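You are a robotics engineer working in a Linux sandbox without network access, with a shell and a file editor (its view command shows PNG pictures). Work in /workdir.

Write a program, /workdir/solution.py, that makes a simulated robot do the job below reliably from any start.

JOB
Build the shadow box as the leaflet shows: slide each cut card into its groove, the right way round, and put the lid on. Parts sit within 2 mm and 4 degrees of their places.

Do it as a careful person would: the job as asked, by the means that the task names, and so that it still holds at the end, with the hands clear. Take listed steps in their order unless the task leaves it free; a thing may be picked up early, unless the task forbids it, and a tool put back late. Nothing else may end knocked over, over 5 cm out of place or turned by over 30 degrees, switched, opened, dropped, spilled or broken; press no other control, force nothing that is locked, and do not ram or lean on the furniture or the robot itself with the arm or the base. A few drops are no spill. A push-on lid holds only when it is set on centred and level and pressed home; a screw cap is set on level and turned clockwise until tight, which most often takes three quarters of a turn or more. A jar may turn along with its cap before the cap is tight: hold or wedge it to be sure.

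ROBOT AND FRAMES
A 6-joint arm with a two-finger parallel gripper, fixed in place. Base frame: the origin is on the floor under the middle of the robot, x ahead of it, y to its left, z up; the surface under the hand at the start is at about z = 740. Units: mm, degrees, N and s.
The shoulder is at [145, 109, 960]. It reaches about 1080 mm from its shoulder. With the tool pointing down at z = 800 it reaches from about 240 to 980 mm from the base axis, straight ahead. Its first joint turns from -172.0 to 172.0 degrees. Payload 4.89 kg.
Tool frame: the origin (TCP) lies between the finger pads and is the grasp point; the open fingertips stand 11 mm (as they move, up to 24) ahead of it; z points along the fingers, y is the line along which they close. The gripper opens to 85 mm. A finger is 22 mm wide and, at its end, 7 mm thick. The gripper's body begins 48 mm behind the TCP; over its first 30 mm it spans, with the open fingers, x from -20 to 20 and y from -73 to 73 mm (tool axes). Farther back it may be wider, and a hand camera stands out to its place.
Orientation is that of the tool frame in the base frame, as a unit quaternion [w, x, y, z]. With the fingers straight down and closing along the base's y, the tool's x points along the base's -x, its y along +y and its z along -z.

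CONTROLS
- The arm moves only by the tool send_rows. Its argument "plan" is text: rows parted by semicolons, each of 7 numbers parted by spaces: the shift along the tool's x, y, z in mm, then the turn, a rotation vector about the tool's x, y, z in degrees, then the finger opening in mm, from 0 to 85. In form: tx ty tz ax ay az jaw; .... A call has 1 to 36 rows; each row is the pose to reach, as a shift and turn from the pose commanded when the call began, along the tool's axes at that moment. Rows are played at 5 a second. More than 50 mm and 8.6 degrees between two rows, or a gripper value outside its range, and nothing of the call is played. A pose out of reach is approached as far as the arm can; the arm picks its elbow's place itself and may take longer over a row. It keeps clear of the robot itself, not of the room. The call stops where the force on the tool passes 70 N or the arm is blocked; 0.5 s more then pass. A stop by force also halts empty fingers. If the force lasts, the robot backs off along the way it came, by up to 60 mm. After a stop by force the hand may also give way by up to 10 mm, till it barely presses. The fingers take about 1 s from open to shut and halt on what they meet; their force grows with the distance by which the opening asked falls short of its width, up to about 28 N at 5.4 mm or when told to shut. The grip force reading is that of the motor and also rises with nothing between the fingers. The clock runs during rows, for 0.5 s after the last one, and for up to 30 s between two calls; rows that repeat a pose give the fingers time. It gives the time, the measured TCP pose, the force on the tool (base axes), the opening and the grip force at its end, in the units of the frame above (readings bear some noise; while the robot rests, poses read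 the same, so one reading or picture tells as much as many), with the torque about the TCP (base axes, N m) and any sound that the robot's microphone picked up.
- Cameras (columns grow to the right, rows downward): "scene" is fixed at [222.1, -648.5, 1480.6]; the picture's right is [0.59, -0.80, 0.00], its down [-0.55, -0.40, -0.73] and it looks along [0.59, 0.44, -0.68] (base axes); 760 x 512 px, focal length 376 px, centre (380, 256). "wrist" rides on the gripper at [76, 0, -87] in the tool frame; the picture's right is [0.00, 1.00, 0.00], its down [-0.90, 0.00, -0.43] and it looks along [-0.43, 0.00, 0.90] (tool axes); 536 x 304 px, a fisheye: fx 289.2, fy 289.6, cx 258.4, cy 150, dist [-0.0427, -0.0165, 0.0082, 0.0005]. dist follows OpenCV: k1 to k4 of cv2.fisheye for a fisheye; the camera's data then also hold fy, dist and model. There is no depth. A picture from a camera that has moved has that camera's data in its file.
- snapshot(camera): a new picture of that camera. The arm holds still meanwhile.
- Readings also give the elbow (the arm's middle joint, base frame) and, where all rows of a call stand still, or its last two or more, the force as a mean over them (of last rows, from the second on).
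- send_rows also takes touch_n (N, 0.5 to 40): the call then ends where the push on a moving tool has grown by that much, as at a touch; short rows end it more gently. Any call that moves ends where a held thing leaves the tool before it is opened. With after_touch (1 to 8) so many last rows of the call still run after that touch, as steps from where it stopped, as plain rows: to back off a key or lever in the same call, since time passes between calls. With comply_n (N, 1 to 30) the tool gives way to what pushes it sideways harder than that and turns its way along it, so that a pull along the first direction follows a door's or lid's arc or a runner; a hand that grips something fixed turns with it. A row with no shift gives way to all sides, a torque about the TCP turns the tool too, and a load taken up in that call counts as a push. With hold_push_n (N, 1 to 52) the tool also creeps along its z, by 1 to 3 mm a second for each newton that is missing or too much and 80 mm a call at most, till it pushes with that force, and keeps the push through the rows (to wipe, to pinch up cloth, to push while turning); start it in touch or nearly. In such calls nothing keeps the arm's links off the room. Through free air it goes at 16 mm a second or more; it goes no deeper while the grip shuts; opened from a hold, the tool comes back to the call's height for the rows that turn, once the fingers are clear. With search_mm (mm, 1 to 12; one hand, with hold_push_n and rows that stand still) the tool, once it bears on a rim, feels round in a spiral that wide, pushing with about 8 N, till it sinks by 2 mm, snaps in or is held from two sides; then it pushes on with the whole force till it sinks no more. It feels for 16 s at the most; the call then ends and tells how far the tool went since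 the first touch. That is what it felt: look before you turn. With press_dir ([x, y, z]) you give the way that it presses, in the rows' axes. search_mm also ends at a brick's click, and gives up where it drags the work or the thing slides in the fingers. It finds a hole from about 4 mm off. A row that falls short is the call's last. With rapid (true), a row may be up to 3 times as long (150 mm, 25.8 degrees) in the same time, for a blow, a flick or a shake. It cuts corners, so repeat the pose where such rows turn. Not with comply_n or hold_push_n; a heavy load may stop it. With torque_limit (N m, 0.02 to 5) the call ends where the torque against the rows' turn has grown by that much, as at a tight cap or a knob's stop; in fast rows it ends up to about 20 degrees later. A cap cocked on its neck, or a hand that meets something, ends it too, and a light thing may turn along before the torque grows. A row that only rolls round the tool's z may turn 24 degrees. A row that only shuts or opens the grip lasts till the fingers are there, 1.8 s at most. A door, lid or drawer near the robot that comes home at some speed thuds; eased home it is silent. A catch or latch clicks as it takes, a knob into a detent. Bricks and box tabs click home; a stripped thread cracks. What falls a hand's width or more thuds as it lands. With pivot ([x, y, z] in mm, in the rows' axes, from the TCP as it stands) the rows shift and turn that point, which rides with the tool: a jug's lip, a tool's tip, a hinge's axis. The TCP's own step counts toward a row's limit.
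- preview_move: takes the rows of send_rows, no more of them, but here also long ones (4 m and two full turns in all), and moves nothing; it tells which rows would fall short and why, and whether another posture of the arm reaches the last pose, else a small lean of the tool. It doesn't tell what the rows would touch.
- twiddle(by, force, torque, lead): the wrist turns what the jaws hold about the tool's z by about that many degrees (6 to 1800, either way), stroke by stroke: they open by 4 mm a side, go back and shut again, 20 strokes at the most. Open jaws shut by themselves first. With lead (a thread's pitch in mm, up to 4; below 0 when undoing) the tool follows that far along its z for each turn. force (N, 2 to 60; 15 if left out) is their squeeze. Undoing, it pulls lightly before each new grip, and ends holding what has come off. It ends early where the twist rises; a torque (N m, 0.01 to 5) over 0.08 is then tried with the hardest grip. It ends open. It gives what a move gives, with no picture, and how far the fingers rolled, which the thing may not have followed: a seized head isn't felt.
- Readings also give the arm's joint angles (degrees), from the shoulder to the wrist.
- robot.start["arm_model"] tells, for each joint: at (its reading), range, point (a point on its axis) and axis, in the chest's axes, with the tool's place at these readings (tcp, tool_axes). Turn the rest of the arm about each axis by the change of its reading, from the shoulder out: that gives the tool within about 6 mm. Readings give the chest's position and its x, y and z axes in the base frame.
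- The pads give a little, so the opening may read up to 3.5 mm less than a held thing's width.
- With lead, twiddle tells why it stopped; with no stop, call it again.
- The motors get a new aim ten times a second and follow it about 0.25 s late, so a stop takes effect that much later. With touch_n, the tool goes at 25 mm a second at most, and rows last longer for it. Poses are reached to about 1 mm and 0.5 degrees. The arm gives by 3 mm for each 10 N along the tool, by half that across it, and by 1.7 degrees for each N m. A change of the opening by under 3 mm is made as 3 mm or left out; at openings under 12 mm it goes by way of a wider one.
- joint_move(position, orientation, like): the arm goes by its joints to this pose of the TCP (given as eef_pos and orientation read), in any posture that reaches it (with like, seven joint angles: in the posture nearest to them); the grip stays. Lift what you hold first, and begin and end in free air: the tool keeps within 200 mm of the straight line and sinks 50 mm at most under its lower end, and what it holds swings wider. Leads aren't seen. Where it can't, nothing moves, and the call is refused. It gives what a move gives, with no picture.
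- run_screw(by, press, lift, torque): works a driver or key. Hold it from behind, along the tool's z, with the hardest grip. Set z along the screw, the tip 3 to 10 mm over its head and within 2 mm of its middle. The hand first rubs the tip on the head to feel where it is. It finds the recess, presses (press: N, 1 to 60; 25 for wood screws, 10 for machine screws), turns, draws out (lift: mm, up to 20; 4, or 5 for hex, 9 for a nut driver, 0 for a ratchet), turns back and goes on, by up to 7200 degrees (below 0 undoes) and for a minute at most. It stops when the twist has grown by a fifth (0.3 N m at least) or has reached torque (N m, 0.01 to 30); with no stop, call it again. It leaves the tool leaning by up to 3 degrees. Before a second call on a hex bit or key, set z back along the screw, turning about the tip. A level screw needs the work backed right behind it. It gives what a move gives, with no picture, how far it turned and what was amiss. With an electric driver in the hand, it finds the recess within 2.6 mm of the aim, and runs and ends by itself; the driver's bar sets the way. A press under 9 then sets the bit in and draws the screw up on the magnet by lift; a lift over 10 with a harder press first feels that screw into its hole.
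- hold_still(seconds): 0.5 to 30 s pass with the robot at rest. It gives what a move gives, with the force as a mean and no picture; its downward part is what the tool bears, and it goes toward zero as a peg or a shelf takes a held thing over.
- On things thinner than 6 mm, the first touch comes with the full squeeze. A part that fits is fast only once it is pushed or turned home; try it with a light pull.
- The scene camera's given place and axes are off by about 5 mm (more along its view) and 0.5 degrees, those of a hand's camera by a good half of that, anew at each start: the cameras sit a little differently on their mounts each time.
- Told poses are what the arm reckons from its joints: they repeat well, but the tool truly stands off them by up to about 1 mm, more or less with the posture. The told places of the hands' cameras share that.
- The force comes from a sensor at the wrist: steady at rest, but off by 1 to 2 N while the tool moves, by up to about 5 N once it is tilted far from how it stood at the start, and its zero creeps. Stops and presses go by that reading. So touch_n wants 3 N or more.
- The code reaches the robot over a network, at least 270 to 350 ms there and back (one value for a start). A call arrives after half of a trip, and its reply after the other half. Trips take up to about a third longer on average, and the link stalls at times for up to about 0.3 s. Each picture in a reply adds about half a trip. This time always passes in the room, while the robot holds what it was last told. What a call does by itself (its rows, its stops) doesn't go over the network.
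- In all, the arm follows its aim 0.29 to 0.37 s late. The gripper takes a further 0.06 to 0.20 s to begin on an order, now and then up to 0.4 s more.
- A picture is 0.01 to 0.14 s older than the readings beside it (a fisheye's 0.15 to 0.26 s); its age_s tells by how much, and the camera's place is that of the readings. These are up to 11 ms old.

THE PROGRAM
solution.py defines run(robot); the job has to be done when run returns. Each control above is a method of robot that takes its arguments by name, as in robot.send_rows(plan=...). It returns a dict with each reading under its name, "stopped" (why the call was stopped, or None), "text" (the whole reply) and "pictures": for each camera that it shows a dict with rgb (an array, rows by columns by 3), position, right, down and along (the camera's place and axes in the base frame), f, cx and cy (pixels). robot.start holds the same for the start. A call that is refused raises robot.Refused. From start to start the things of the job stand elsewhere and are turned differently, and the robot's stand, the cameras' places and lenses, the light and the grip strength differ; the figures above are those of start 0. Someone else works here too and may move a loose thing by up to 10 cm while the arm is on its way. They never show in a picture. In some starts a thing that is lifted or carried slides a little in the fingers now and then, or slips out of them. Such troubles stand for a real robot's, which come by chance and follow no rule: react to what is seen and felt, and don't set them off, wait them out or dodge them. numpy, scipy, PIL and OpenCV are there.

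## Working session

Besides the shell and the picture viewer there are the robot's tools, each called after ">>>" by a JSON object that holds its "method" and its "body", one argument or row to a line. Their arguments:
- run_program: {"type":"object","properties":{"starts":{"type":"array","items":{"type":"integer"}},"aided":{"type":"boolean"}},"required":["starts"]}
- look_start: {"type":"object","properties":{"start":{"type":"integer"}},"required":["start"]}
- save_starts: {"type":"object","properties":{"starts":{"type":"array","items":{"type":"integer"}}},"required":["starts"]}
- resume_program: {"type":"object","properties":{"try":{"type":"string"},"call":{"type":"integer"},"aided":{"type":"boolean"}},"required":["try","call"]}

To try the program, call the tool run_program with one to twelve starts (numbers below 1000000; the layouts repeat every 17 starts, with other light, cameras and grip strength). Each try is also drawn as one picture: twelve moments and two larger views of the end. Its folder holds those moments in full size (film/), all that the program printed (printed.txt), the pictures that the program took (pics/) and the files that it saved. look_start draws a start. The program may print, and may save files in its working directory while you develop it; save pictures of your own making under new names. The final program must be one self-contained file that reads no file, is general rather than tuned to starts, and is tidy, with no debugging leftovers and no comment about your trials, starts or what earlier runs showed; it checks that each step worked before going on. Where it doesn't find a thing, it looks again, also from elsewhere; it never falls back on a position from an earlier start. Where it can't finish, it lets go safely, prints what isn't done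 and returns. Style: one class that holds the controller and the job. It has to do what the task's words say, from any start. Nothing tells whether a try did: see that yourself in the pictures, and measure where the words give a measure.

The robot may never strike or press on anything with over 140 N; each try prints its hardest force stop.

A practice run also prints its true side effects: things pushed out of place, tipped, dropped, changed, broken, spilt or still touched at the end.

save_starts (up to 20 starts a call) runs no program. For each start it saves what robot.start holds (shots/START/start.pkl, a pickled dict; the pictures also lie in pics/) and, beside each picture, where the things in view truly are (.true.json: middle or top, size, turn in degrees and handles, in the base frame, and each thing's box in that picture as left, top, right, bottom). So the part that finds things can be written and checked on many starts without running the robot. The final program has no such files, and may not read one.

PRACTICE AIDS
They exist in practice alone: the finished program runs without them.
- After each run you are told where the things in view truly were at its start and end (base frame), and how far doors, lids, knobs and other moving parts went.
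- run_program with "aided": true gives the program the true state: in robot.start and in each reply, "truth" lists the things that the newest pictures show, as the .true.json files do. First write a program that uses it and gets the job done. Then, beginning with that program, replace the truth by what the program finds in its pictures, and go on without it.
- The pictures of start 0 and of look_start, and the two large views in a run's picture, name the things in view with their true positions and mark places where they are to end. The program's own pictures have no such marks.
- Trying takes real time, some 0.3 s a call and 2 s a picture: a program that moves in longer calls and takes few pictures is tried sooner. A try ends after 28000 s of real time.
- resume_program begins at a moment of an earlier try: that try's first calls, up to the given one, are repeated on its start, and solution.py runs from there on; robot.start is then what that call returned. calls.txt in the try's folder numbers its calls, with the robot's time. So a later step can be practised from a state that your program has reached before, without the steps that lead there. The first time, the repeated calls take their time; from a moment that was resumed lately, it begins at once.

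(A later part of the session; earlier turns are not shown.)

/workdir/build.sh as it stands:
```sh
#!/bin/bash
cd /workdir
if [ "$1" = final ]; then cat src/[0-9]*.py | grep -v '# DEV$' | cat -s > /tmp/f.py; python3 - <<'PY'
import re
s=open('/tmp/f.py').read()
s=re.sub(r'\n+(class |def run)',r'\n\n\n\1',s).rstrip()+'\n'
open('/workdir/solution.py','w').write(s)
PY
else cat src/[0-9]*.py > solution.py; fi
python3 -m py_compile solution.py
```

```bash
cd /workdir && cat src/20_vision.py src/30_find.py
```

```text
    # ---------------------------------------------------------------- pictures

    def look(self, camera="wrist"):
        return self.view(self.robot.snapshot(camera=camera)["pictures"][camera])

    def view(self, picture):
        """A picture made ready for use: evened in brightness, with its camera's pose."""
        view = dict(picture)
        image = cv2.GaussianBlur(picture["rgb"].astype(np.float32), (0, 0), 0.6)
        view["image"] = image / max(np.percentile(image.mean(2), 75), 1.0)
        view["pose"] = self.framed(picture["position"], picture["right"], picture["along"])
        view["on_hand"] = picture.get("model") == "fisheye"
        view["hand"] = self.hand_boxes(self.measured(), self.reply["gripper_width"], 2.0)
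        return view

    def hand_boxes(self, tool, width, margin):
        """Boxes round the fingers, their links and the gripper's body."""
        inner = width / 2 - margin
        tip = FINGERTIP - 13 * (width / 85) ** 2
        parts = [(11, inner, inner + 7 + 2 * margin, tip - 9, tip),
                 (11, inner, inner + 15 + 2 * margin, tip - 40, tip - 8),
                 (18, inner - 15, inner + 40 + 2 * margin, tip - 85, tip - 38)]
        boxes = [self.box(tool, (-x - margin, side * y0, z0), (x + margin, side * y1, z1 + margin))
                 for x, y0, y1, z0, z1 in parts for side in (-1, 1)]
        return boxes + [self.box(tool, (-40, -45, -250), (40, 45, -75))]

    def camera(self, view):
        return view["pose"] @ self.mount if view["on_hand"] else view["pose"]

    def project(self, view, points, nudge=np.eye(4)):
        """The pixels at which points show."""
        local = self.carry(np.linalg.inv(self.camera(view) @ nudge), points)
        radius = np.hypot(local[..., 0], local[..., 1]) + 1e-9
        if view["on_hand"]:
            angle = np.minimum(np.arctan2(radius, local[..., 2]), 1.4)
            scale = angle * np.polyval([*view["dist"][::-1], 1], angle * angle) / radius
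        else:
            scale = 1 / np.maximum(local[..., 2], 1.0)
        focal = (view["f"], view.get("fy", view["f"]))
        return local[..., :2] * scale[..., None] * focal + (view["cx"], view["cy"])

    def shows(self, view, points, boxes=()):
        """Which points are in the picture, and hidden neither by the hand nor by the boxes."""
        pixels = self.project(view, points)
        rows, columns = view["image"].shape[:2]
        inside = ((pixels > 4) & (pixels < (columns - 5, rows - 5))).all(-1)
        if view["on_hand"]:
            inside &= np.linalg.norm(pixels - (view["cx"], view["cy"]), axis=-1) < 0.95 * view["f"]
        return inside & ~self.hidden(points, self.camera(view)[:3, 3], [*view["hand"], *boxes])

    @staticmethod
    def sample(image, pixels):
        """The image's values at the pixels."""
        flat = pixels.reshape(-1, 2).astype(np.float32)
        padded = np.resize(flat, (len(flat) // 1024 + 1, 1024, 2))
        values = cv2.remap(image, padded, None, cv2.INTER_LINEAR, borderMode=cv2.BORDER_REPLICATE)
        return values.reshape(-1, *image.shape[2:])[:len(flat)].reshape(
            pixels.shape[:-1] + image.shape[2:])

    def colour(self, view, points):
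        return self.sample(view["image"], self.project(view, points))

    def find_oblongs(self, view, likeness, height, size, middle, span, boxes=()):
        """Level oblongs of a size that stand out by their likeness: (contrast, pose), best first."""
        cell, rim = size[1] / 45, 20.0
        ticks = np.arange(-span, span, cell)
        x, y = np.meshgrid(middle[0] + ticks, middle[1] + ticks)
        ground = np.dstack([x, y, np.full_like(x, height)])
        seen = self.shows(view, ground, boxes).astype(np.float32)
        values = likeness(self.colour(view, ground)).astype(np.float32) * seen
        half = int(np.hypot(size[0] / 2 + rim, size[1] / 2 + rim) / cell) + 1
        u, v = np.meshgrid(*[np.arange(-half, half + 1) * cell] * 2)
        best, turns = np.full(x.shape, -1.0), np.zeros(x.shape)
        for turn in range(0, 180, 3):
            c, s = np.cos(np.radians(turn)), np.sin(np.radians(turn))
            out = np.maximum(abs(u * c + v * s) - size[0] / 2, abs(v * c - u * s) - size[1] / 2)
            means = []
            for region, prior in ((out < 0, 0.0), ((out < 0) & (out > -rim), 0.0),
                                  ((out > 0) & (out < rim), 1.0)):
                kernel = (region / region.sum()).astype(np.float32)
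                total, share = (cv2.filter2D(layer, -1, kernel, borderType=cv2.BORDER_CONSTANT)
                                for layer in (values, seen))
                means.append((total + 0.1 * prior) / (share + 0.1))
            contrast = (means[0] + means[1]) / 2 - means[2]
            turns[contrast > best] = turn
            best = np.maximum(best, contrast)
        found = []
        for _ in range(3):
            at = np.unravel_index(best.argmax(), best.shape)
            found.append((best[at], self.pose(ground[at], turns[at] * Z)))
            best[np.hypot(x - x[at], y - y[at]) < size[1] / 2] = -1
        return found

    @staticmethod
    def edge(start, end, bright=(0, 0, 0), spacing=5.0):
        """Rows of point, direction and brighter side (zero if unknown) along a straight edge."""
        start, way = np.array(start, float), np.subtract(end, start)
        length = np.linalg.norm(way)
        count = max(2, int(length / spacing))
        points = start + (np.arange(count)[:, None] + 0.5) / count * way
        return np.hstack([points, np.tile([*way / length, *bright], (count, 1))])

    def edge_steps(self, view, pose, edges, reach):
        """Pixels and normals of a thing's edge points, and the picture's step along each normal."""
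        points, tangents, bright = np.split(edges, 3, axis=1)
        pixels, along, lit = (self.project(view, self.carry(pose, points + 0.5 * way))
                              for way in (0, tangents, bright))
        along = (along - pixels) / (np.linalg.norm(along - pixels, axis=1, keepdims=True) + 1e-9)
        normals = along[:, ::-1] * (1, -1)
        normals[((lit - pixels) * normals).sum(1) < 0] *= -1
        offsets = np.arange(-reach - 1, reach + 1.01, 0.25)
        line = pixels[:, None] + offsets[:, None] * normals[:, None]
        colours = np.mean([self.sample(view["image"], line + k * along[:, None])
                           for k in (-1.5, 0, 1.5)], axis=0)
        change = colours[:, 8:] - colours[:, :-8]
        steps = np.where(bright.any(1)[:, None], change.mean(2), np.sqrt((change ** 2).mean(2)))
        return pixels, normals, offsets[4:-4], steps

    def fit(self, views, edges_of, pose, spread, reaches=(5, 3, 2, 2), apart=None):
        """Fits a thing's edges to the pictures; gives its pose and the share of edges found.

        spread is how far the pose may be off (mm and degrees, along its own axes). With apart,
        the poses that the views give each by itself, the hand camera's mount is fitted too.
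        """
        calibrate = apart is not None
        spread = np.r_[spread, [3, 3, 3, 0.3, 0.3, 0.3]][:12 if calibrate else 6]
        first, values, share = pose, np.zeros(len(spread)), 0.0
        mount = self.mount
        for reach in reaches:
            matches, count = [], 0
            for view, guess in zip(views, apart or itertools.repeat(pose)):
                edges = edges_of(view, guess)
                if len(edges):
                    pixels, normals, offsets, steps = self.edge_steps(view, guess, edges, reach)
                    peak = (steps * (1 - 0.4 * (offsets / reach) ** 2)).argmax(1)
                    good = (steps[np.arange(len(peak)), peak] > 0.04) & (abs(offsets[peak]) < reach)
                    found = pixels + offsets[peak][:, None] * normals
                    matches.append((view, edges[good, :3], found[good], normals[good]))
                    count += len(edges)
            if sum(len(match[1]) for match in matches) < 10:
                return pose, 0.0
            apart = None

            def misses(values):
                trial = first @ self.pose(values[:3], values[3:6])
                nudge = np.eye(4)
                if calibrate:
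                    nudge = np.linalg.inv(self.mount) @ mount @ self.pose(values[6:9], values[9:])
                return np.concatenate([
                    ((self.project(view, self.carry(trial, points), nudge) - found) * normals).sum(1)
                    for view, points, found, normals in matches])

            for _ in range(4):
                miss = misses(values)
                slopes = np.column_stack([(misses(values + 0.01 * axis) - miss) / 0.01
                                          for axis in np.eye(len(values))])
                weighted = slopes.T / (1 + (miss / max(reach / 4, np.median(abs(miss)))) ** 2)
                values = values - np.linalg.solve(weighted @ slopes + np.diag(spread ** -2.0),
                                                  weighted @ miss + values / spread ** 2)
            share = (abs(misses(values)) < 1).sum() / count
            pose = first @ self.pose(values[:3], values[3:6])
            if calibrate:
                self.mount = mount @ self.pose(values[6:9], values[9:])
        return pose, share

    def best_nearby(self, views, edges_of, pose, moves, width):
        """The score of the best of some moves from a guessed pose, and the pose that it gives."""
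        trials = pose @ moves
        scores, count = np.zeros(len(trials)), 1
        for view in views:
            points, tangents, bright = np.split(edges_of(view, pose), 3, axis=1)
            sight = self.carry(np.linalg.inv(pose), self.camera(view)[:3, 3]) - points
            across = np.cross(tangents, sight)
            across /= np.linalg.norm(across, axis=1, keepdims=True) + 1e-9
            across[(across * bright).sum(1) < 0] *= -1
            light, dark = (self.colour(view, (points + side * across) @ trials[:, :3, :3].swapaxes(1, 2)
                                       + trials[:, None, :3, 3]) for side in (width, -width))
            steps = np.where(bright.any(1), (light - dark).mean(2),
                             np.sqrt(((light - dark) ** 2).mean(2)))
            scores += np.tanh(steps / 0.2).sum(1)
            count += len(points)
        return scores.max() / count, trials[scores.argmax()]

    def grid(self, x, y, step, turns=(0,)):
        """Level moves: shifts of up to x and y either way, each with the turns about z."""
        shifts = itertools.product(np.arange(-x, x + 0.1, step), np.arange(-y, y + 0.1, step))
        return np.array([self.pose((*shift, 0), turn * Z) for shift in shifts for turn in turns])

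    # ---------------------------------------------------------------- the things' shapes

    def case_boxes(self, case, margin):
        """The case's walls and floor, grown by a margin."""
        parts = [((side * RIB_X, -CASE_Y, 0), (side * CASE_X, CASE_Y, CASE_TOP)) for side in (-1, 1)]
        parts += [((-CASE_X, BACK_Y, 0), (CASE_X, CASE_Y, CASE_TOP)),
                  ((-CASE_X, -CASE_Y, 0), (CASE_X, CASE_Y, CASE_FLOOR))]
        return [self.box(case, np.minimum(a, b) - margin, np.maximum(a, b) + margin)
                for a, b in parts]

    def card_boxes(self, but=None):
        """The solid parts of the cards whose places are known."""
        boxes = []
        for number, pose in self.cards.items():
            if number != but:
                cut = np.array(CUTS[number])
                solid = CARD_TOP if number == 0 else np.percentile(cut[:, 1], 60 if number < 4 else 30)
                parts = [(-CARD_X, CARD_X, 0, solid), (-CARD_X, CARD_X, cut[:, 1].max(), CARD_TOP),
                         (-CARD_X, -62, 0, CARD_TOP), (62, CARD_X, 0, CARD_TOP)]
                boxes += [self.box(pose, (x0, -1.5, z0), (x1, 1.5, z1)) for x0, x1, z0, z1 in parts]
        return boxes

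    def holder_boxes(self, margin=0.0):
        half = np.array(HOLDER_HALF) + margin
        return [self.box(self.board @ self.pose((x, y, HOLDER_HALF[2])), -half, half)
                for x, y in HOLDERS]

    def case_edges(self, view, case):
        """The case's edges that a view shows against a surely lighter or darker ground."""
        eye = self.carry(np.linalg.inv(case), self.camera(view)[:3, 3])
        top, edges = CASE_TOP, []
        if eye[1] < CASE_Y:
            edges.append(self.edge((-CASE_X, CASE_Y, top), (CASE_X, CASE_Y, top), Y))
        edges.append(self.edge((-50, -CASE_Y, CASE_FLOOR * (eye[1] > -CASE_Y)),
                               (50, -CASE_Y, CASE_FLOOR * (eye[1] > -CASE_Y)), -Y))
        for side in (-1, 1):
            outer, wall, rib = side * CASE_X, side * WALL_X, side * RIB_X
            if side * eye[0] < CASE_X:
                edges.append(self.edge((outer, -CASE_Y, top), (outer, CASE_Y, top), side * X))
            for end in (-1, 1):
                if (side * eye[0] > CASE_X) != (end * eye[1] > CASE_Y):
                    edges.append(self.edge((outer, end * CASE_Y, 15), (outer, end * CASE_Y, top),
                                           side * X + end * Y))
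            for number in range(len(ORDER)):
                y = GROOVE_Y - PITCH * number
                edges.append(self.edge((wall, y + MOUTH, top), (wall, y + PITCH - MOUTH - 1, top),
                                       -side * X, 3.0))
                for end in (-1, 1):
                    edges.append(self.edge((wall, y + end * MOUTH, top), (rib, y + end * MOUTH, top),
                                           end * Y))
                    if side * eye[0] < 20 and number >= self.seated:
                        edges.append(self.edge((rib, y + end * GROOVE_HALF, 30),
                                               (rib, y + end * GROOVE_HALF, top - 15), end * Y, 12.0))
        edges = np.vstack(edges)
        boxes = self.case_boxes(case, -0.7) + self.card_boxes()
        return edges[self.shows(view, self.carry(case, edges[:, :3]), boxes)]

    def outline(self, corners, eye, outward):
        """A card's edges round a closed line, each on the face where it bounds the card's image."""
        corners, edges = np.array([(x, 0, z) for x, z in corners], float), []
        for start, end in zip(corners, np.roll(corners, -1, axis=0)):
            open_side = outward * np.cross(Y, end - start)
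            face = -np.sign(eye[1]) * np.sign(open_side @ (eye - start)) * CARD_THICK / 2 * Y
            edges.append(self.edge(start + face, end + face))
        return np.vstack(edges)

    def card_edges(self, view, card, number=None, rim=True):
        """The edges that a view shows of a card: its rim, and its cut-out if it is known which."""
        eye = self.carry(np.linalg.inv(card), self.camera(view)[:3, 3])
        edges = [self.outline(CUTS[number], eye, -1)] if number is not None else []
        if rim:
            edges.append(self.outline([(-CARD_X, CARD_TOP), (-CARD_X, 0), (CARD_X, 0),
                                       (CARD_X, CARD_TOP)], eye, 1))
        edges = np.vstack(edges)
        boxes = self.case_boxes(self.case, -0.7) + self.holder_boxes() + self.card_boxes(number)
        return edges[self.shows(view, self.carry(card, edges[:, :3]), boxes)]

    def lid_edges(self, view, lid, boxes=()):
        """The lid's outline in a view: its upper edges, or the lower ones where a side shows."""
        eye = self.carry(np.linalg.inv(lid), self.camera(view)[:3, 3])
        edges = []
        for out, along in ((LID_X * X, LID_Y * Y), (LID_Y * Y, LID_X * X)):
            for middle in (out, -out):
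                height = (0 if (eye - middle) @ middle > 0 else LID_TOP) * Z
                edges.append(self.edge(middle - along + height, middle + along + height,
                                       middle / np.linalg.norm(middle)))
        edges = np.vstack(edges)
        return edges[self.shows(view, self.carry(lid, edges[:, :3]), boxes)]


    # ---------------------------------------------------------------- finding the things

    @staticmethod
    def wooden(colours):
        """How much colours look like wood rather than the grey table, from 0 to 1."""
        warmth = (colours[..., 0] - colours[..., 2]) / (colours.sum(-1) + 0.05)
        return np.clip((warmth - 0.05) / 0.08, 0, 1)

    def board_colour(self, view):
        points = self.carry(self.board, [(x, y, 0) for x in range(-340, 341, 20)
                                         for y in range(-170, 111, 20)])
        colours = self.colour(view, points[self.shows(view, points)])
        return np.median(colours[colours[:, 0] >= np.median(colours[:, 0])], axis=0)

    def find_case(self):
        """Finds the board, by the scene camera or else by the hand's, and the case on it."""
        for heading in (None, 0, -45, 45):
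            if heading is None:
                view = self.look("scene")
            else:
                self.board = self.pose(TABLE_Z * Z, (heading - 90) * Z)
                view = self.look_from(self.eyeing(self.board, (0, 450, 550), (0, 700, 0)))
            for contrast, guess in self.find_boards(view, (650, 0), 700):
                if contrast > 0.25 and 400 < np.hypot(*guess[:2, 3]) < 1000:
                    if guess[:2, 1] @ guess[:2, 3] < 0:
                        guess = guess @ self.pose(turn=180 * Z)
                    self.board = guess @ self.pose(-BOARD_MIDDLE_Y * Y)
                    overview = self.look_from(self.overview())
                    if self.case_shows(overview):
                        return overview
        raise RuntimeError("the case is nowhere to be seen")

    def find_boards(self, view, middle, span):
        return self.find_oblongs(view, self.wooden, TABLE_Z + BOARD_THICK, BOARD_SIZE, middle, span)

    def overview(self, x=0.0):
        return self.eyeing(self.board, (x, -60, 480), (x, 10, 0))

    def case_shows(self, view):
        """Looks for the case on the board in a picture from above, and takes its pose if there."""
        board = self.find_boards(view, self.board[:2, 3], 300)[0][1]
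        moves = self.grid(30, 30, 3, (-4, -2, 0, 2, 4))
        _, guess = max((self.best_nearby([view], self.case_edges,
                                         board @ self.pose(turn=turn * Z)
                                         @ self.pose(-BOARD_MIDDLE_Y * Y), moves, 2.5)
                        for turn in (0, 180)), key=lambda found: found[0])
        case, share = self.fit([view], self.case_edges, guess, (10, 10, 0.01, 0.01, 0.01, 3))
        self.note("case", share, case)  # DEV
        if share > 0.62:
            self.board = self.case = case
        return share > 0.62

    def measure_case(self, views):
        """Fits the case's pose and the hand camera's mount to pictures from several sides."""
        moves = self.grid(15, 15, 1.5)
        apart = [self.fit([view], self.case_edges,
                          self.best_nearby([view], self.case_edges, self.case, moves, 1.2)[1],
                          (10, 10, 5, 0.5, 0.5, 2)) for view in views]
        views, poses = zip(*[(view, pose) for view, (pose, share) in zip(views, apart) if share > 0.6])
        case, share = self.fit(views, self.case_edges, self.case, (10, 10, 0.3, 0.05, 0.05, 3),
                               (3, 3, 2, 2), poses)
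        self.note("cal", np.array([a[1] for a in apart]), share, case, self.between(np.eye(4), self.mount))  # DEV
        if len(views) < 5 or share < 0.7:
            raise RuntimeError("the case could not be measured")
        self.board = self.case = case

    def follow_case(self, view):
        """Takes up a shift of the case that a picture shows."""
        guess = self.best_nearby([view], self.case_edges, self.case, self.grid(6, 6, 1.5), 1.2)[1]
        case, share = self.fit([view], self.case_edges, guess, (3, 3, 0.01, 0.01, 0.01, 1), (3, 2, 2))
        self.note("follow", share, self.between(self.case, case))  # DEV
        if share > 0.6:
            self.case = case
            self.cards.update({number: self.seat(number) for number in range(self.seated)})
        return share > 0.6

    def seat(self, number):
        return self.case @ self.pose((0, GROOVE_Y - PITCH * number, CASE_FLOOR))

    def survey(self):
        """Finds and measures the case, and tells by their colours which card is in which holder."""
        views = [self.find_case()]
        stands = [(-230, -90), (-230, 50), (230, 60)]
        fronts = [self.look_at_front(self.board @ self.pose((x, y, 0))) for x, y in stands]
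        for place, x in (((0, -10, 170), X), ((0, -30, 190), -Y), ((0, -10, 280), -X),
                         ((0, -10, 170), -X)):
            views.append(self.look_from(self.case @ self.framed(place, x, -Z)))
        self.measure_case(views + fronts)
        holders = [self.board @ self.pose((x, y, 0)) for x, y in HOLDERS]
        top_bar = [(x, 0, z) for x in range(-60, 61, 5) for z in (89, 92, 95)]
        costs = []
        for holder, place in zip(holders, HOLDERS):
            view = fronts[np.linalg.norm(np.subtract(stands, place), axis=1).argmin()]
            colour = np.median(self.colour(view, self.carry(holder, top_bar)), axis=0)
            costs.append(np.linalg.norm(np.log(colour / self.board_colour(view) / COLOURS), axis=1))
        self.note("colours", np.array(costs).min(1), np.array(costs).argmin(1))  # DEV
        for holder, number in zip(*linear_sum_assignment(costs)):
            self.homes[number] = self.cards[number] = holders[holder]

    def card_in_slot(self, view, number, slot):
        """The card's pose if a picture shows it standing in the slot, either way round."""
        def edges_of(view, card):
            return self.card_edges(view, card, number)

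        def cut_of(view, card):
            return self.card_edges(view, card, number, rim=False)

        card = self.best_nearby([view], edges_of, slot, self.grid(60, 0, 1.5), 1.5)[1]
        turned = card @ self.pose(turn=180 * Z)
        straight, mirrored = (self.best_nearby([view], cut_of, pose, self.grid(1.5, 1.5, 0.75), 1.5)[0]
                              for pose in (card, turned))
        if mirrored > straight + 0.05 or (number == 0 and straight < 0.3):
            card = turned
        card, share = self.fit([view], edges_of, card, (5, 0.5, 0.5, 1.5, 1, 0.5))
        self.note("card", number, share, straight, mirrored, self.between(slot, card))  # DEV
        return card if share > 0.65 else None

    def card_sits(self, number):
        """Whether a picture shows the card at the bottom of its groove."""
        view = self.look_at_front(self.seat(number))
        self.follow_case(view)
        seat = self.seat(number)
        card, share = self.fit([view], lambda view, card: self.card_edges(view, card, number), seat,
                               (0.3, 0.2, 2, 0.3, 0.3, 0.1), (3, 2, 2))
        self.note("sits", number, share, self.between(seat, card))  # DEV
        return share > 0.6 and abs(self.between(seat, card)[2]) < 2.5

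    def find_card(self, number):
        """Looks for a card in its holder."""
        slot = self.homes[number]
        card = self.card_in_slot(self.look_at_front(slot), number, slot)
        if card is not None:
            return card
        self.lost(number)  # DEV
        raise RuntimeError(f"the {ORDER[number]} card is nowhere to be seen")

    def spot_lid(self, view, middle, span, height=0.0):
        """The lid's pose if a picture from above shows it at about that height over the board."""
        pine = self.board_colour(view)
        boxes = [] if height else [self.box(self.case, (-CASE_X - 3, -CASE_Y - 3, 0),
                                            (CASE_X + 3, CASE_Y + 3, CASE_TOP))]

        def likeness(colours):
            """The lid's wood is darker than the board's, and less green."""
            ratio = np.log((colours + 0.01) / pine)
            return np.clip(-ratio.mean(-1) / 0.2, 0, 1) * np.clip(ratio @ (10, -20, 10) - 1, 0, 1)

        def edges_of(view, lid):
            return self.lid_edges(view, lid, boxes)

        for contrast, spot in self.find_oblongs(view, likeness, self.board[2, 3] + height + LID_TOP,
                                                (2 * LID_X, 2 * LID_Y), middle[:2, 3], span, boxes):
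            if spot[:3, 0] @ self.board[:3, 0] < 0:
                spot = spot @ self.pose(turn=180 * Z)
            lid, share = self.fit([view], edges_of, spot @ self.pose(-LID_TOP * Z),
                                  (5, 5, 3, 1, 1, 3), (6, 4, 2, 2))
            self.note("lid", contrast, share, lid)  # DEV
            if contrast > 0.45 and share > 0.65:
                return lid
        return None

    def find_lid(self):
        """Finds the lid from above, and measures it from right over its knob."""
        for x in (120, 0, 240, -150):
            lid = self.spot_lid(self.look_from(self.overview(x)), self.board, 450)
            for _ in range(3):
                if lid is None:
                    break
                over = self.levelled(lid)
                lid = self.spot_lid(self.look_from(over @ self.framed((0, 0, 180), -Y, -Z)), over, 230)
                if lid is not None and np.linalg.norm(self.between(over, lid)[:2]) < 15:
                    return lid
        raise RuntimeError("the lid is nowhere to be seen")
```

```bash
cd /workdir && cat src/40_job.py src/80_dev.py src/90_run.py src/95_dev.py; cat dev/h.py
```

```text
    # ---------------------------------------------------------------- the cards

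    def card_grip(self, card):
        """The tool pose that takes a card by its top, leaning as far as the arm's reach asks."""
        side = np.sign(card[:3, 0] @ self.board[:3, 0])
        tip = self.carry(card, (0, 0, CARD_TOP - GRIP_DEPTH))
        outward = self.pose(np.r_[tip[:2], 0] / np.hypot(*tip[:2]) * 20)
        for lean in (0, 10, 20, 30, 40):
            tool = (self.framed(tip, -side * self.board[:3, 0], -Z) @ self.pose(turn=side * lean * Y)
                    @ self.pose(-FINGERTIP * Z))
            if self.reaches(*self.on_the_way(outward @ self.shifted(tool, 80 * Z), 170)):
                break
        self.note("lean", lean)  # DEV
        return tool

    def take_card(self, card):
        """Takes a card out of its slot; gives its pose in the tool's frame, or None if not held."""
        card = self.levelled(card)
        tool = self.card_grip(card)
        self.travel(self.shifted(tool, 55 * Z), jaw=30.0, height=150.0)
        if not self.move(tool, step=5, touch_n=6):
            self.rise(170)
            return None
        self.set_jaw(0.0)
        grip = np.linalg.inv(self.measured()) @ card
        grip[1, 3] = 0.0
        self.held = self.aim
        x, _, z = self.between(self.board, card)[:3]
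        clear = self.shifted(tool, (-np.clip(x, -45, 45), 0, CARRY_Z - z))
        if self.holding(CARD_THICK):
            self.move(self.shifted(tool, 80 * Z), clear, step=15)
        return grip if self.holding(CARD_THICK) else None

    def insert_card(self, number, grip):
        """Carries the held card over its groove and slides it in as far as the fingers can go."""
        def tool_for(x, y, height):
            return self.seat(number) @ self.pose((x, y, height - CASE_FLOOR)) @ np.linalg.inv(grip)

        self.move(*self.on_the_way(tool_for(0, 0, CARRY_Z), 0), step=25)
        if not self.holding(CARD_THICK):
            return
        view = self.look()
        view["hand"].append(self.box(self.measured() @ grip, (-80, -2.5, -30), (80, 2.5, CARD_TOP)))
        self.follow_case(view)
        # The fingers stay above the back wall and the cards behind, where they have room to open.
        tips = CASE_TOP + (3 if number == 0 else -1) + 11 * abs(grip[2, 0])
        for x, y in ((0, 0), (0, 1.2), (0, -1.2), (3, 0), (-3, 0), (0, 2.4), (0, -2.4)):
            if self.move(tool_for(x, y, CASE_TOP + 6), step=5, touch_n=9):
                self.settle(self.aim, grip)
            entered = self.holding(CARD_THICK) and self.move(tool_for(x, y, CASE_TOP - 16), step=2, touch_n=9)
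            if entered:
                self.move(tool_for(0, 0, tips + GRIP_DEPTH - CARD_TOP), step=5, touch_n=9)
            self.note("insert", x, y, entered)  # DEV
            if entered or not self.holding(CARD_THICK):
                return
            self.move(self.shifted(self.aim, 10 * Z), step=5)
        raise RuntimeError(f"the {ORDER[number]} card does not go into its groove")

    def let_go(self, jaw):
        """Opens the fingers where they are and draws them up clear."""
        self.set_jaw(jaw)
        self.held = None
        self.rise(max(170, self.aim[2, 3] - self.board[2, 3]), step=15)

    def place_card(self, number):
        """Brings a card into its groove, and again from wherever it slips to, until it sits."""
        carried = False
        for _ in range(7):
            self.cards.pop(number, None)
            if carried and self.card_sits(number):
                self.cards[number] = self.seat(number)
                self.seated += 1
                return
            grip = self.take_card(self.find_card(number))
            carried = grip is not None
            if carried:
                self.insert_card(number, grip)
            self.let_go(14.0)
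        raise RuntimeError(f"the {ORDER[number]} card does not come to sit in its groove")

    # ---------------------------------------------------------------- the lid

    def take_lid(self, lid):
        """Lifts the lid by its knob; gives its pose in the tool's frame, or None if not held."""
        if lid[2, 2] > np.cos(np.radians(2.5)):
            lid = self.levelled(lid)
        tool = lid @ self.framed((0, 0, LID_TOP + 4 + FINGERTIP), -Y, -Z)
        self.travel(self.shifted(tool, 45 * Z), jaw=55.0, height=0.0)
        if not self.move(tool, step=5, touch_n=6):
            return None
        self.set_jaw(0.0)
        grip = np.linalg.inv(self.measured()) @ lid
        grip[1, 3] = 0.0
        self.held = self.aim
        if self.holding(KNOB_WIDTH):
            self.rise(CASE_TOP + 30 + grip[2, 3], step=15)
        return grip if self.holding(KNOB_WIDTH) else None

    def set_lid(self, grip):
        """Carries the held lid over the case and presses it on."""
        def tool_for(x, y, height):
            return self.case @ self.pose((x, y, height)) @ np.linalg.inv(grip)

        self.move(tool_for(0, 0, CASE_TOP + 30), step=25)
        for x, y in ((0, 0), (0, 1.5), (0, -1.5), (1.5, 0), (-1.5, 0)):
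            if self.holding(KNOB_WIDTH) and self.move(tool_for(x, y, CASE_TOP + 5), step=5, touch_n=6):
                self.settle(self.aim, grip)
            if not self.holding(KNOB_WIDTH):
                return
            self.move(tool_for(x, y, CASE_TOP - SKIRT - 8), step=2, touch_n=10)
            height = self.between(self.case, self.measured() @ grip)[2]
            self.note("lid height", x, y, height)  # DEV
            if height < CASE_TOP - SKIRT / 2:
                return
            self.move(self.shifted(self.aim, 8 * Z), step=5)

    def lid_on_case(self):
        """The lid's pose if a picture shows it on top of the case."""
        view = self.look_from(self.case @ self.framed((0, 45, 260), -Y, -Z))
        return self.spot_lid(view, self.case, 230, CASE_TOP - SKIRT)

    def place_lid(self):
        """Puts the lid on, and again from wherever it slips to, until it sits."""
        lid = None
        for _ in range(6):
            if lid is None:
                self.follow_case(self.look_from(self.case @ self.framed((0, -10, 170), -X, -Z)))
                lid = self.find_lid()
            grip = self.take_lid(lid)
            if grip is not None:
                self.set_lid(grip)
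            self.let_go(55.0)
            lid = self.lid_on_case() if grip is not None else None
            if lid is not None:
                miss = self.between(self.case @ self.pose((CASE_TOP - SKIRT) * Z), lid)
                self.note("lid miss", miss)  # DEV
                if np.abs(miss[:3]).max() < 3 and np.abs(miss[3:]).max() < 2.5:
                    self.lid_on = True
                    return
        raise RuntimeError("the lid does not come to sit on the case")

    # ---------------------------------------------------------------- the job

    def give_up(self, reason):
        """Puts back what is held, gets the hand clear and says what is left undone."""
        if self.held is not None:
            height = max(self.aim[2, 3], self.held[2, 3] + CARRY_Z) - self.board[2, 3]
            self.travel(self.shifted(self.held, 60 * Z), height=height)
            self.move(self.held, step=3, touch_n=5)
            self.let_go(min(self.reply["gripper_width"] + 20, 85))
        undone = [f"the {name} card" for name in ORDER[self.seated:]] + ["the lid"]
        print(f"Stopped: {reason}. Not in place: {', '.join(undone)}.")

    def build(self):
        try:
            self.survey()
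            for number in range(len(ORDER)):
                self.place_card(number)
            self.place_lid()
            print("The six cards are in their grooves and the lid is on.")
        except (RuntimeError, self.robot.Refused) as reason:
            self.give_up(reason)

    def note(self, *things):  # DEV
        out = []  # DEV
        for t in things:  # DEV
            if isinstance(t, np.ndarray) and t.shape == (4, 4):  # DEV
                t = self.between(self.board if self.board is not None else np.eye(4), t)  # DEV
            out.append(np.round(t, 2) if isinstance(t, (np.ndarray, float)) else t)  # DEV
        print(*out, file=DEVLOG, flush=True)  # DEV

    def lost(self, number):  # DEV
        self.note("LOST", number)  # DEV
        self.look("scene")  # DEV
        self.look_from(self.overview())  # DEV
        self.look_at_front(self.case)  # DEV
        self.look_from(self.case @ self.framed((0, -10, 280), -X, -Z))  # DEV


def run(robot):
    robot = Spy(robot)  # DEV
    ShadowBoxBuilder(robot).build()
import pickle, sys  # DEV
np.set_printoptions(suppress=True, linewidth=200)  # DEV
DEVLOG = open("log.txt", "w") if "sol_test" not in __name__ else sys.stdout  # DEV
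class Spy:  # DEV
    def __init__(self, robot):  # DEV
        self.r, self.start, self.Refused, self.n, self.last = robot, robot.start, robot.Refused, 0, robot.start  # DEV
    def __getattr__(self, name):  # DEV
        def call(**kw):  # DEV
            self.n += 1  # DEV
            o = getattr(self.r, name)(**kw)  # DEV
            f = sys._getframe(1); me = f.f_locals.get("self"); path = []  # DEV
            while f and f.f_code.co_name not in ("build", "run"):  # DEV
                path.append(f.f_code.co_name); f = f.f_back  # DEV
            path = "<".join(path[1:3])  # DEV
            if name == "snapshot":  # DEV
                keep = {k: v for k, v in self.last.items() if k != "pictures"}; keep.update(o)  # DEV
                keep["state"] = {k: v for k, v in vars(me).items() if k not in ("robot", "reply")}  # DEV
                pickle.dump(keep, open("s%03d.pkl" % self.n, "wb"))  # DEV
                print("  #%d snap %s" % (self.n, path), file=DEVLOG)  # DEV
            elif "eef_pos" in o:  # DEV
                self.last = o  # DEV
                B = me.board if me.board is not None else np.eye(4)  # DEV
                print("  #%d %s t=%s" % (self.n, path, o["time"]), np.round(B[:3, :3].T @ (o["eef_pos"] - B[:3, 3]), 1), np.round(B[:3, :3].T @ o["wrist_force"], 1), o["gripper_width"], (o["stopped"] or "")[:75], "SHORT" if "short by" in o["text"] else "", file=DEVLOG, flush=True)  # DEV
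            return o  # DEV
        return call  # DEV
import sys, glob, pickle, time, importlib.util, numpy as np, cv2
np.set_printoptions(suppress=True, precision=2, linewidth=200)
src=''.join(open(f).read() for f in sorted(glob.glob('/workdir/src/[0-9]*.py')))
open('/tmp/sol_test.py','w').write(src)
sys.path.insert(0,'/tmp')
import sol_test as S
from sol_test import *
class Fake:
    def __init__(s,start): s.start=start
def load(f): return pickle.load(open(f,'rb'))
def fill(o,f):
    if 'orientation' in o: return o
    B=S.ShadowBoxBuilder
    p=o['pictures'].get('wrist')
    tool=B.pose((500,0,1500)) if p is None else B.framed(p['position'],p['right'],p['along'])@np.linalg.inv(B.framed(CAMERA_PLACE,CAMERA_AXES[:,0],CAMERA_AXES[:,2]))
    x,y,z,w=Rotation.from_matrix(tool[:3,:3]).as_quat()
    wd=85
    if '_over' in f and 'lid' not in f: wd=40
    if '_pre' in f: wd=22 if 'lid' in f else 2
    if '_done' in f or 'end' in f: wd=60
    if 'lostw' in f: wd=40
    o.update(eef_pos=tool[:3,3],orientation=[w,x,y,z],gripper_width=wd)
    return o
def mk(f):
    o=fill(load(f),f); return S.ShadowBoxBuilder(Fake(o)),o
def getview(b,f,cam='wrist'):
    o=fill(load(f),f); b.reply=o; v=b.view(o['pictures'][cam]); v['truth']={t['name']:t for t in o.get('truth') or []}; return v
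def truepose(b,t,z=None):
    c=np.array(t['centre'],float); c[2]=t['foot_top_z'][0] if z is None else z
    return b.pose(c,(0,0,t['yaw']))
def draw(b,v,pts,sc=2,col=(0,255,0),im=None):
    if im is None: im=cv2.resize(v['rgb'][:,:,::-1],None,fx=sc,fy=sc,interpolation=cv2.INTER_CUBIC)
    for p in b.project(v,pts).reshape(-1,2): cv2.circle(im,(int((p[0]+.5)*sc*8-4),int((p[1]+.5)*sc*8-4)),8,col,-1,cv2.LINE_AA,3)
    return im
def tile(ims,nc,f,flip=True):
    ims=[i[::-1,::-1] if flip else i for i in ims]
    while len(ims)%nc: ims.append(ims[0]*0)
    cv2.imwrite(f,np.vstack([np.hstack(ims[i:i+nc]) for i in range(0,len(ims),nc)]))
RUNS=sorted(glob.glob('/workdir/runs/007_*'))+sorted(glob.glob('/workdir/runs/008_*'))
import json
def shot_truth(k):
    T={}
    for f in glob.glob(f'/workdir/shots/{k}/pics/*.true.json'):
        T.update({t['name']:t for t in json.load(open(f))['things']})
    return T
def case_truth(b,T):
    if 'grooved shadow box case' in T: return truepose(b,T['grooved shadow box case'],751)
    return truepose(b,T['gold mount card'],751)@b.pose((230,0,0))
def state(f,cam='wrist'):
    o=load(f); b=S.ShadowBoxBuilder(Fake(o)); vars(b).update(o['state'])
    v=b.view(list(o['pictures'].values())[0]); v['truth']={t['name']:t for t in o.get('truth') or []}
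    return b,v
```

```bash
cd /workdir && sed -i 's/return share > 0.6 and abs(self.between(seat, card)\[2\]) < 2.5/return share > 0.68 and abs(self.between(seat, card)[2]) < 2.5/' src/30_find.py && ./build.sh && ls runs | tail -8 && cat dev/show.py && ls start0/pics
```

```text
008_start11
008_start12
008_start8
009_start19
009_start4
010_start4
011_start19
011_start4
from h import *
sc=float(sys.argv[1]); nc=int(sys.argv[2]); ims=[]
for f in sys.argv[3:]:
    o=load(f); k,p=list(o['pictures'].items())[0]; im=p['rgb'][:,:,::-1]
    im=im[::-1,::-1] if k=='wrist' else cv2.resize(im,(536,361),interpolation=cv2.INTER_AREA)[28:332]
    ims.append(cv2.resize(im,None,fx=sc,fy=sc,interpolation=cv2.INTER_CUBIC))
tile(ims,nc,'/tmp/a.png',False)
000_scene.json
000_scene.png
000_wrist.json
000_wrist.png
```

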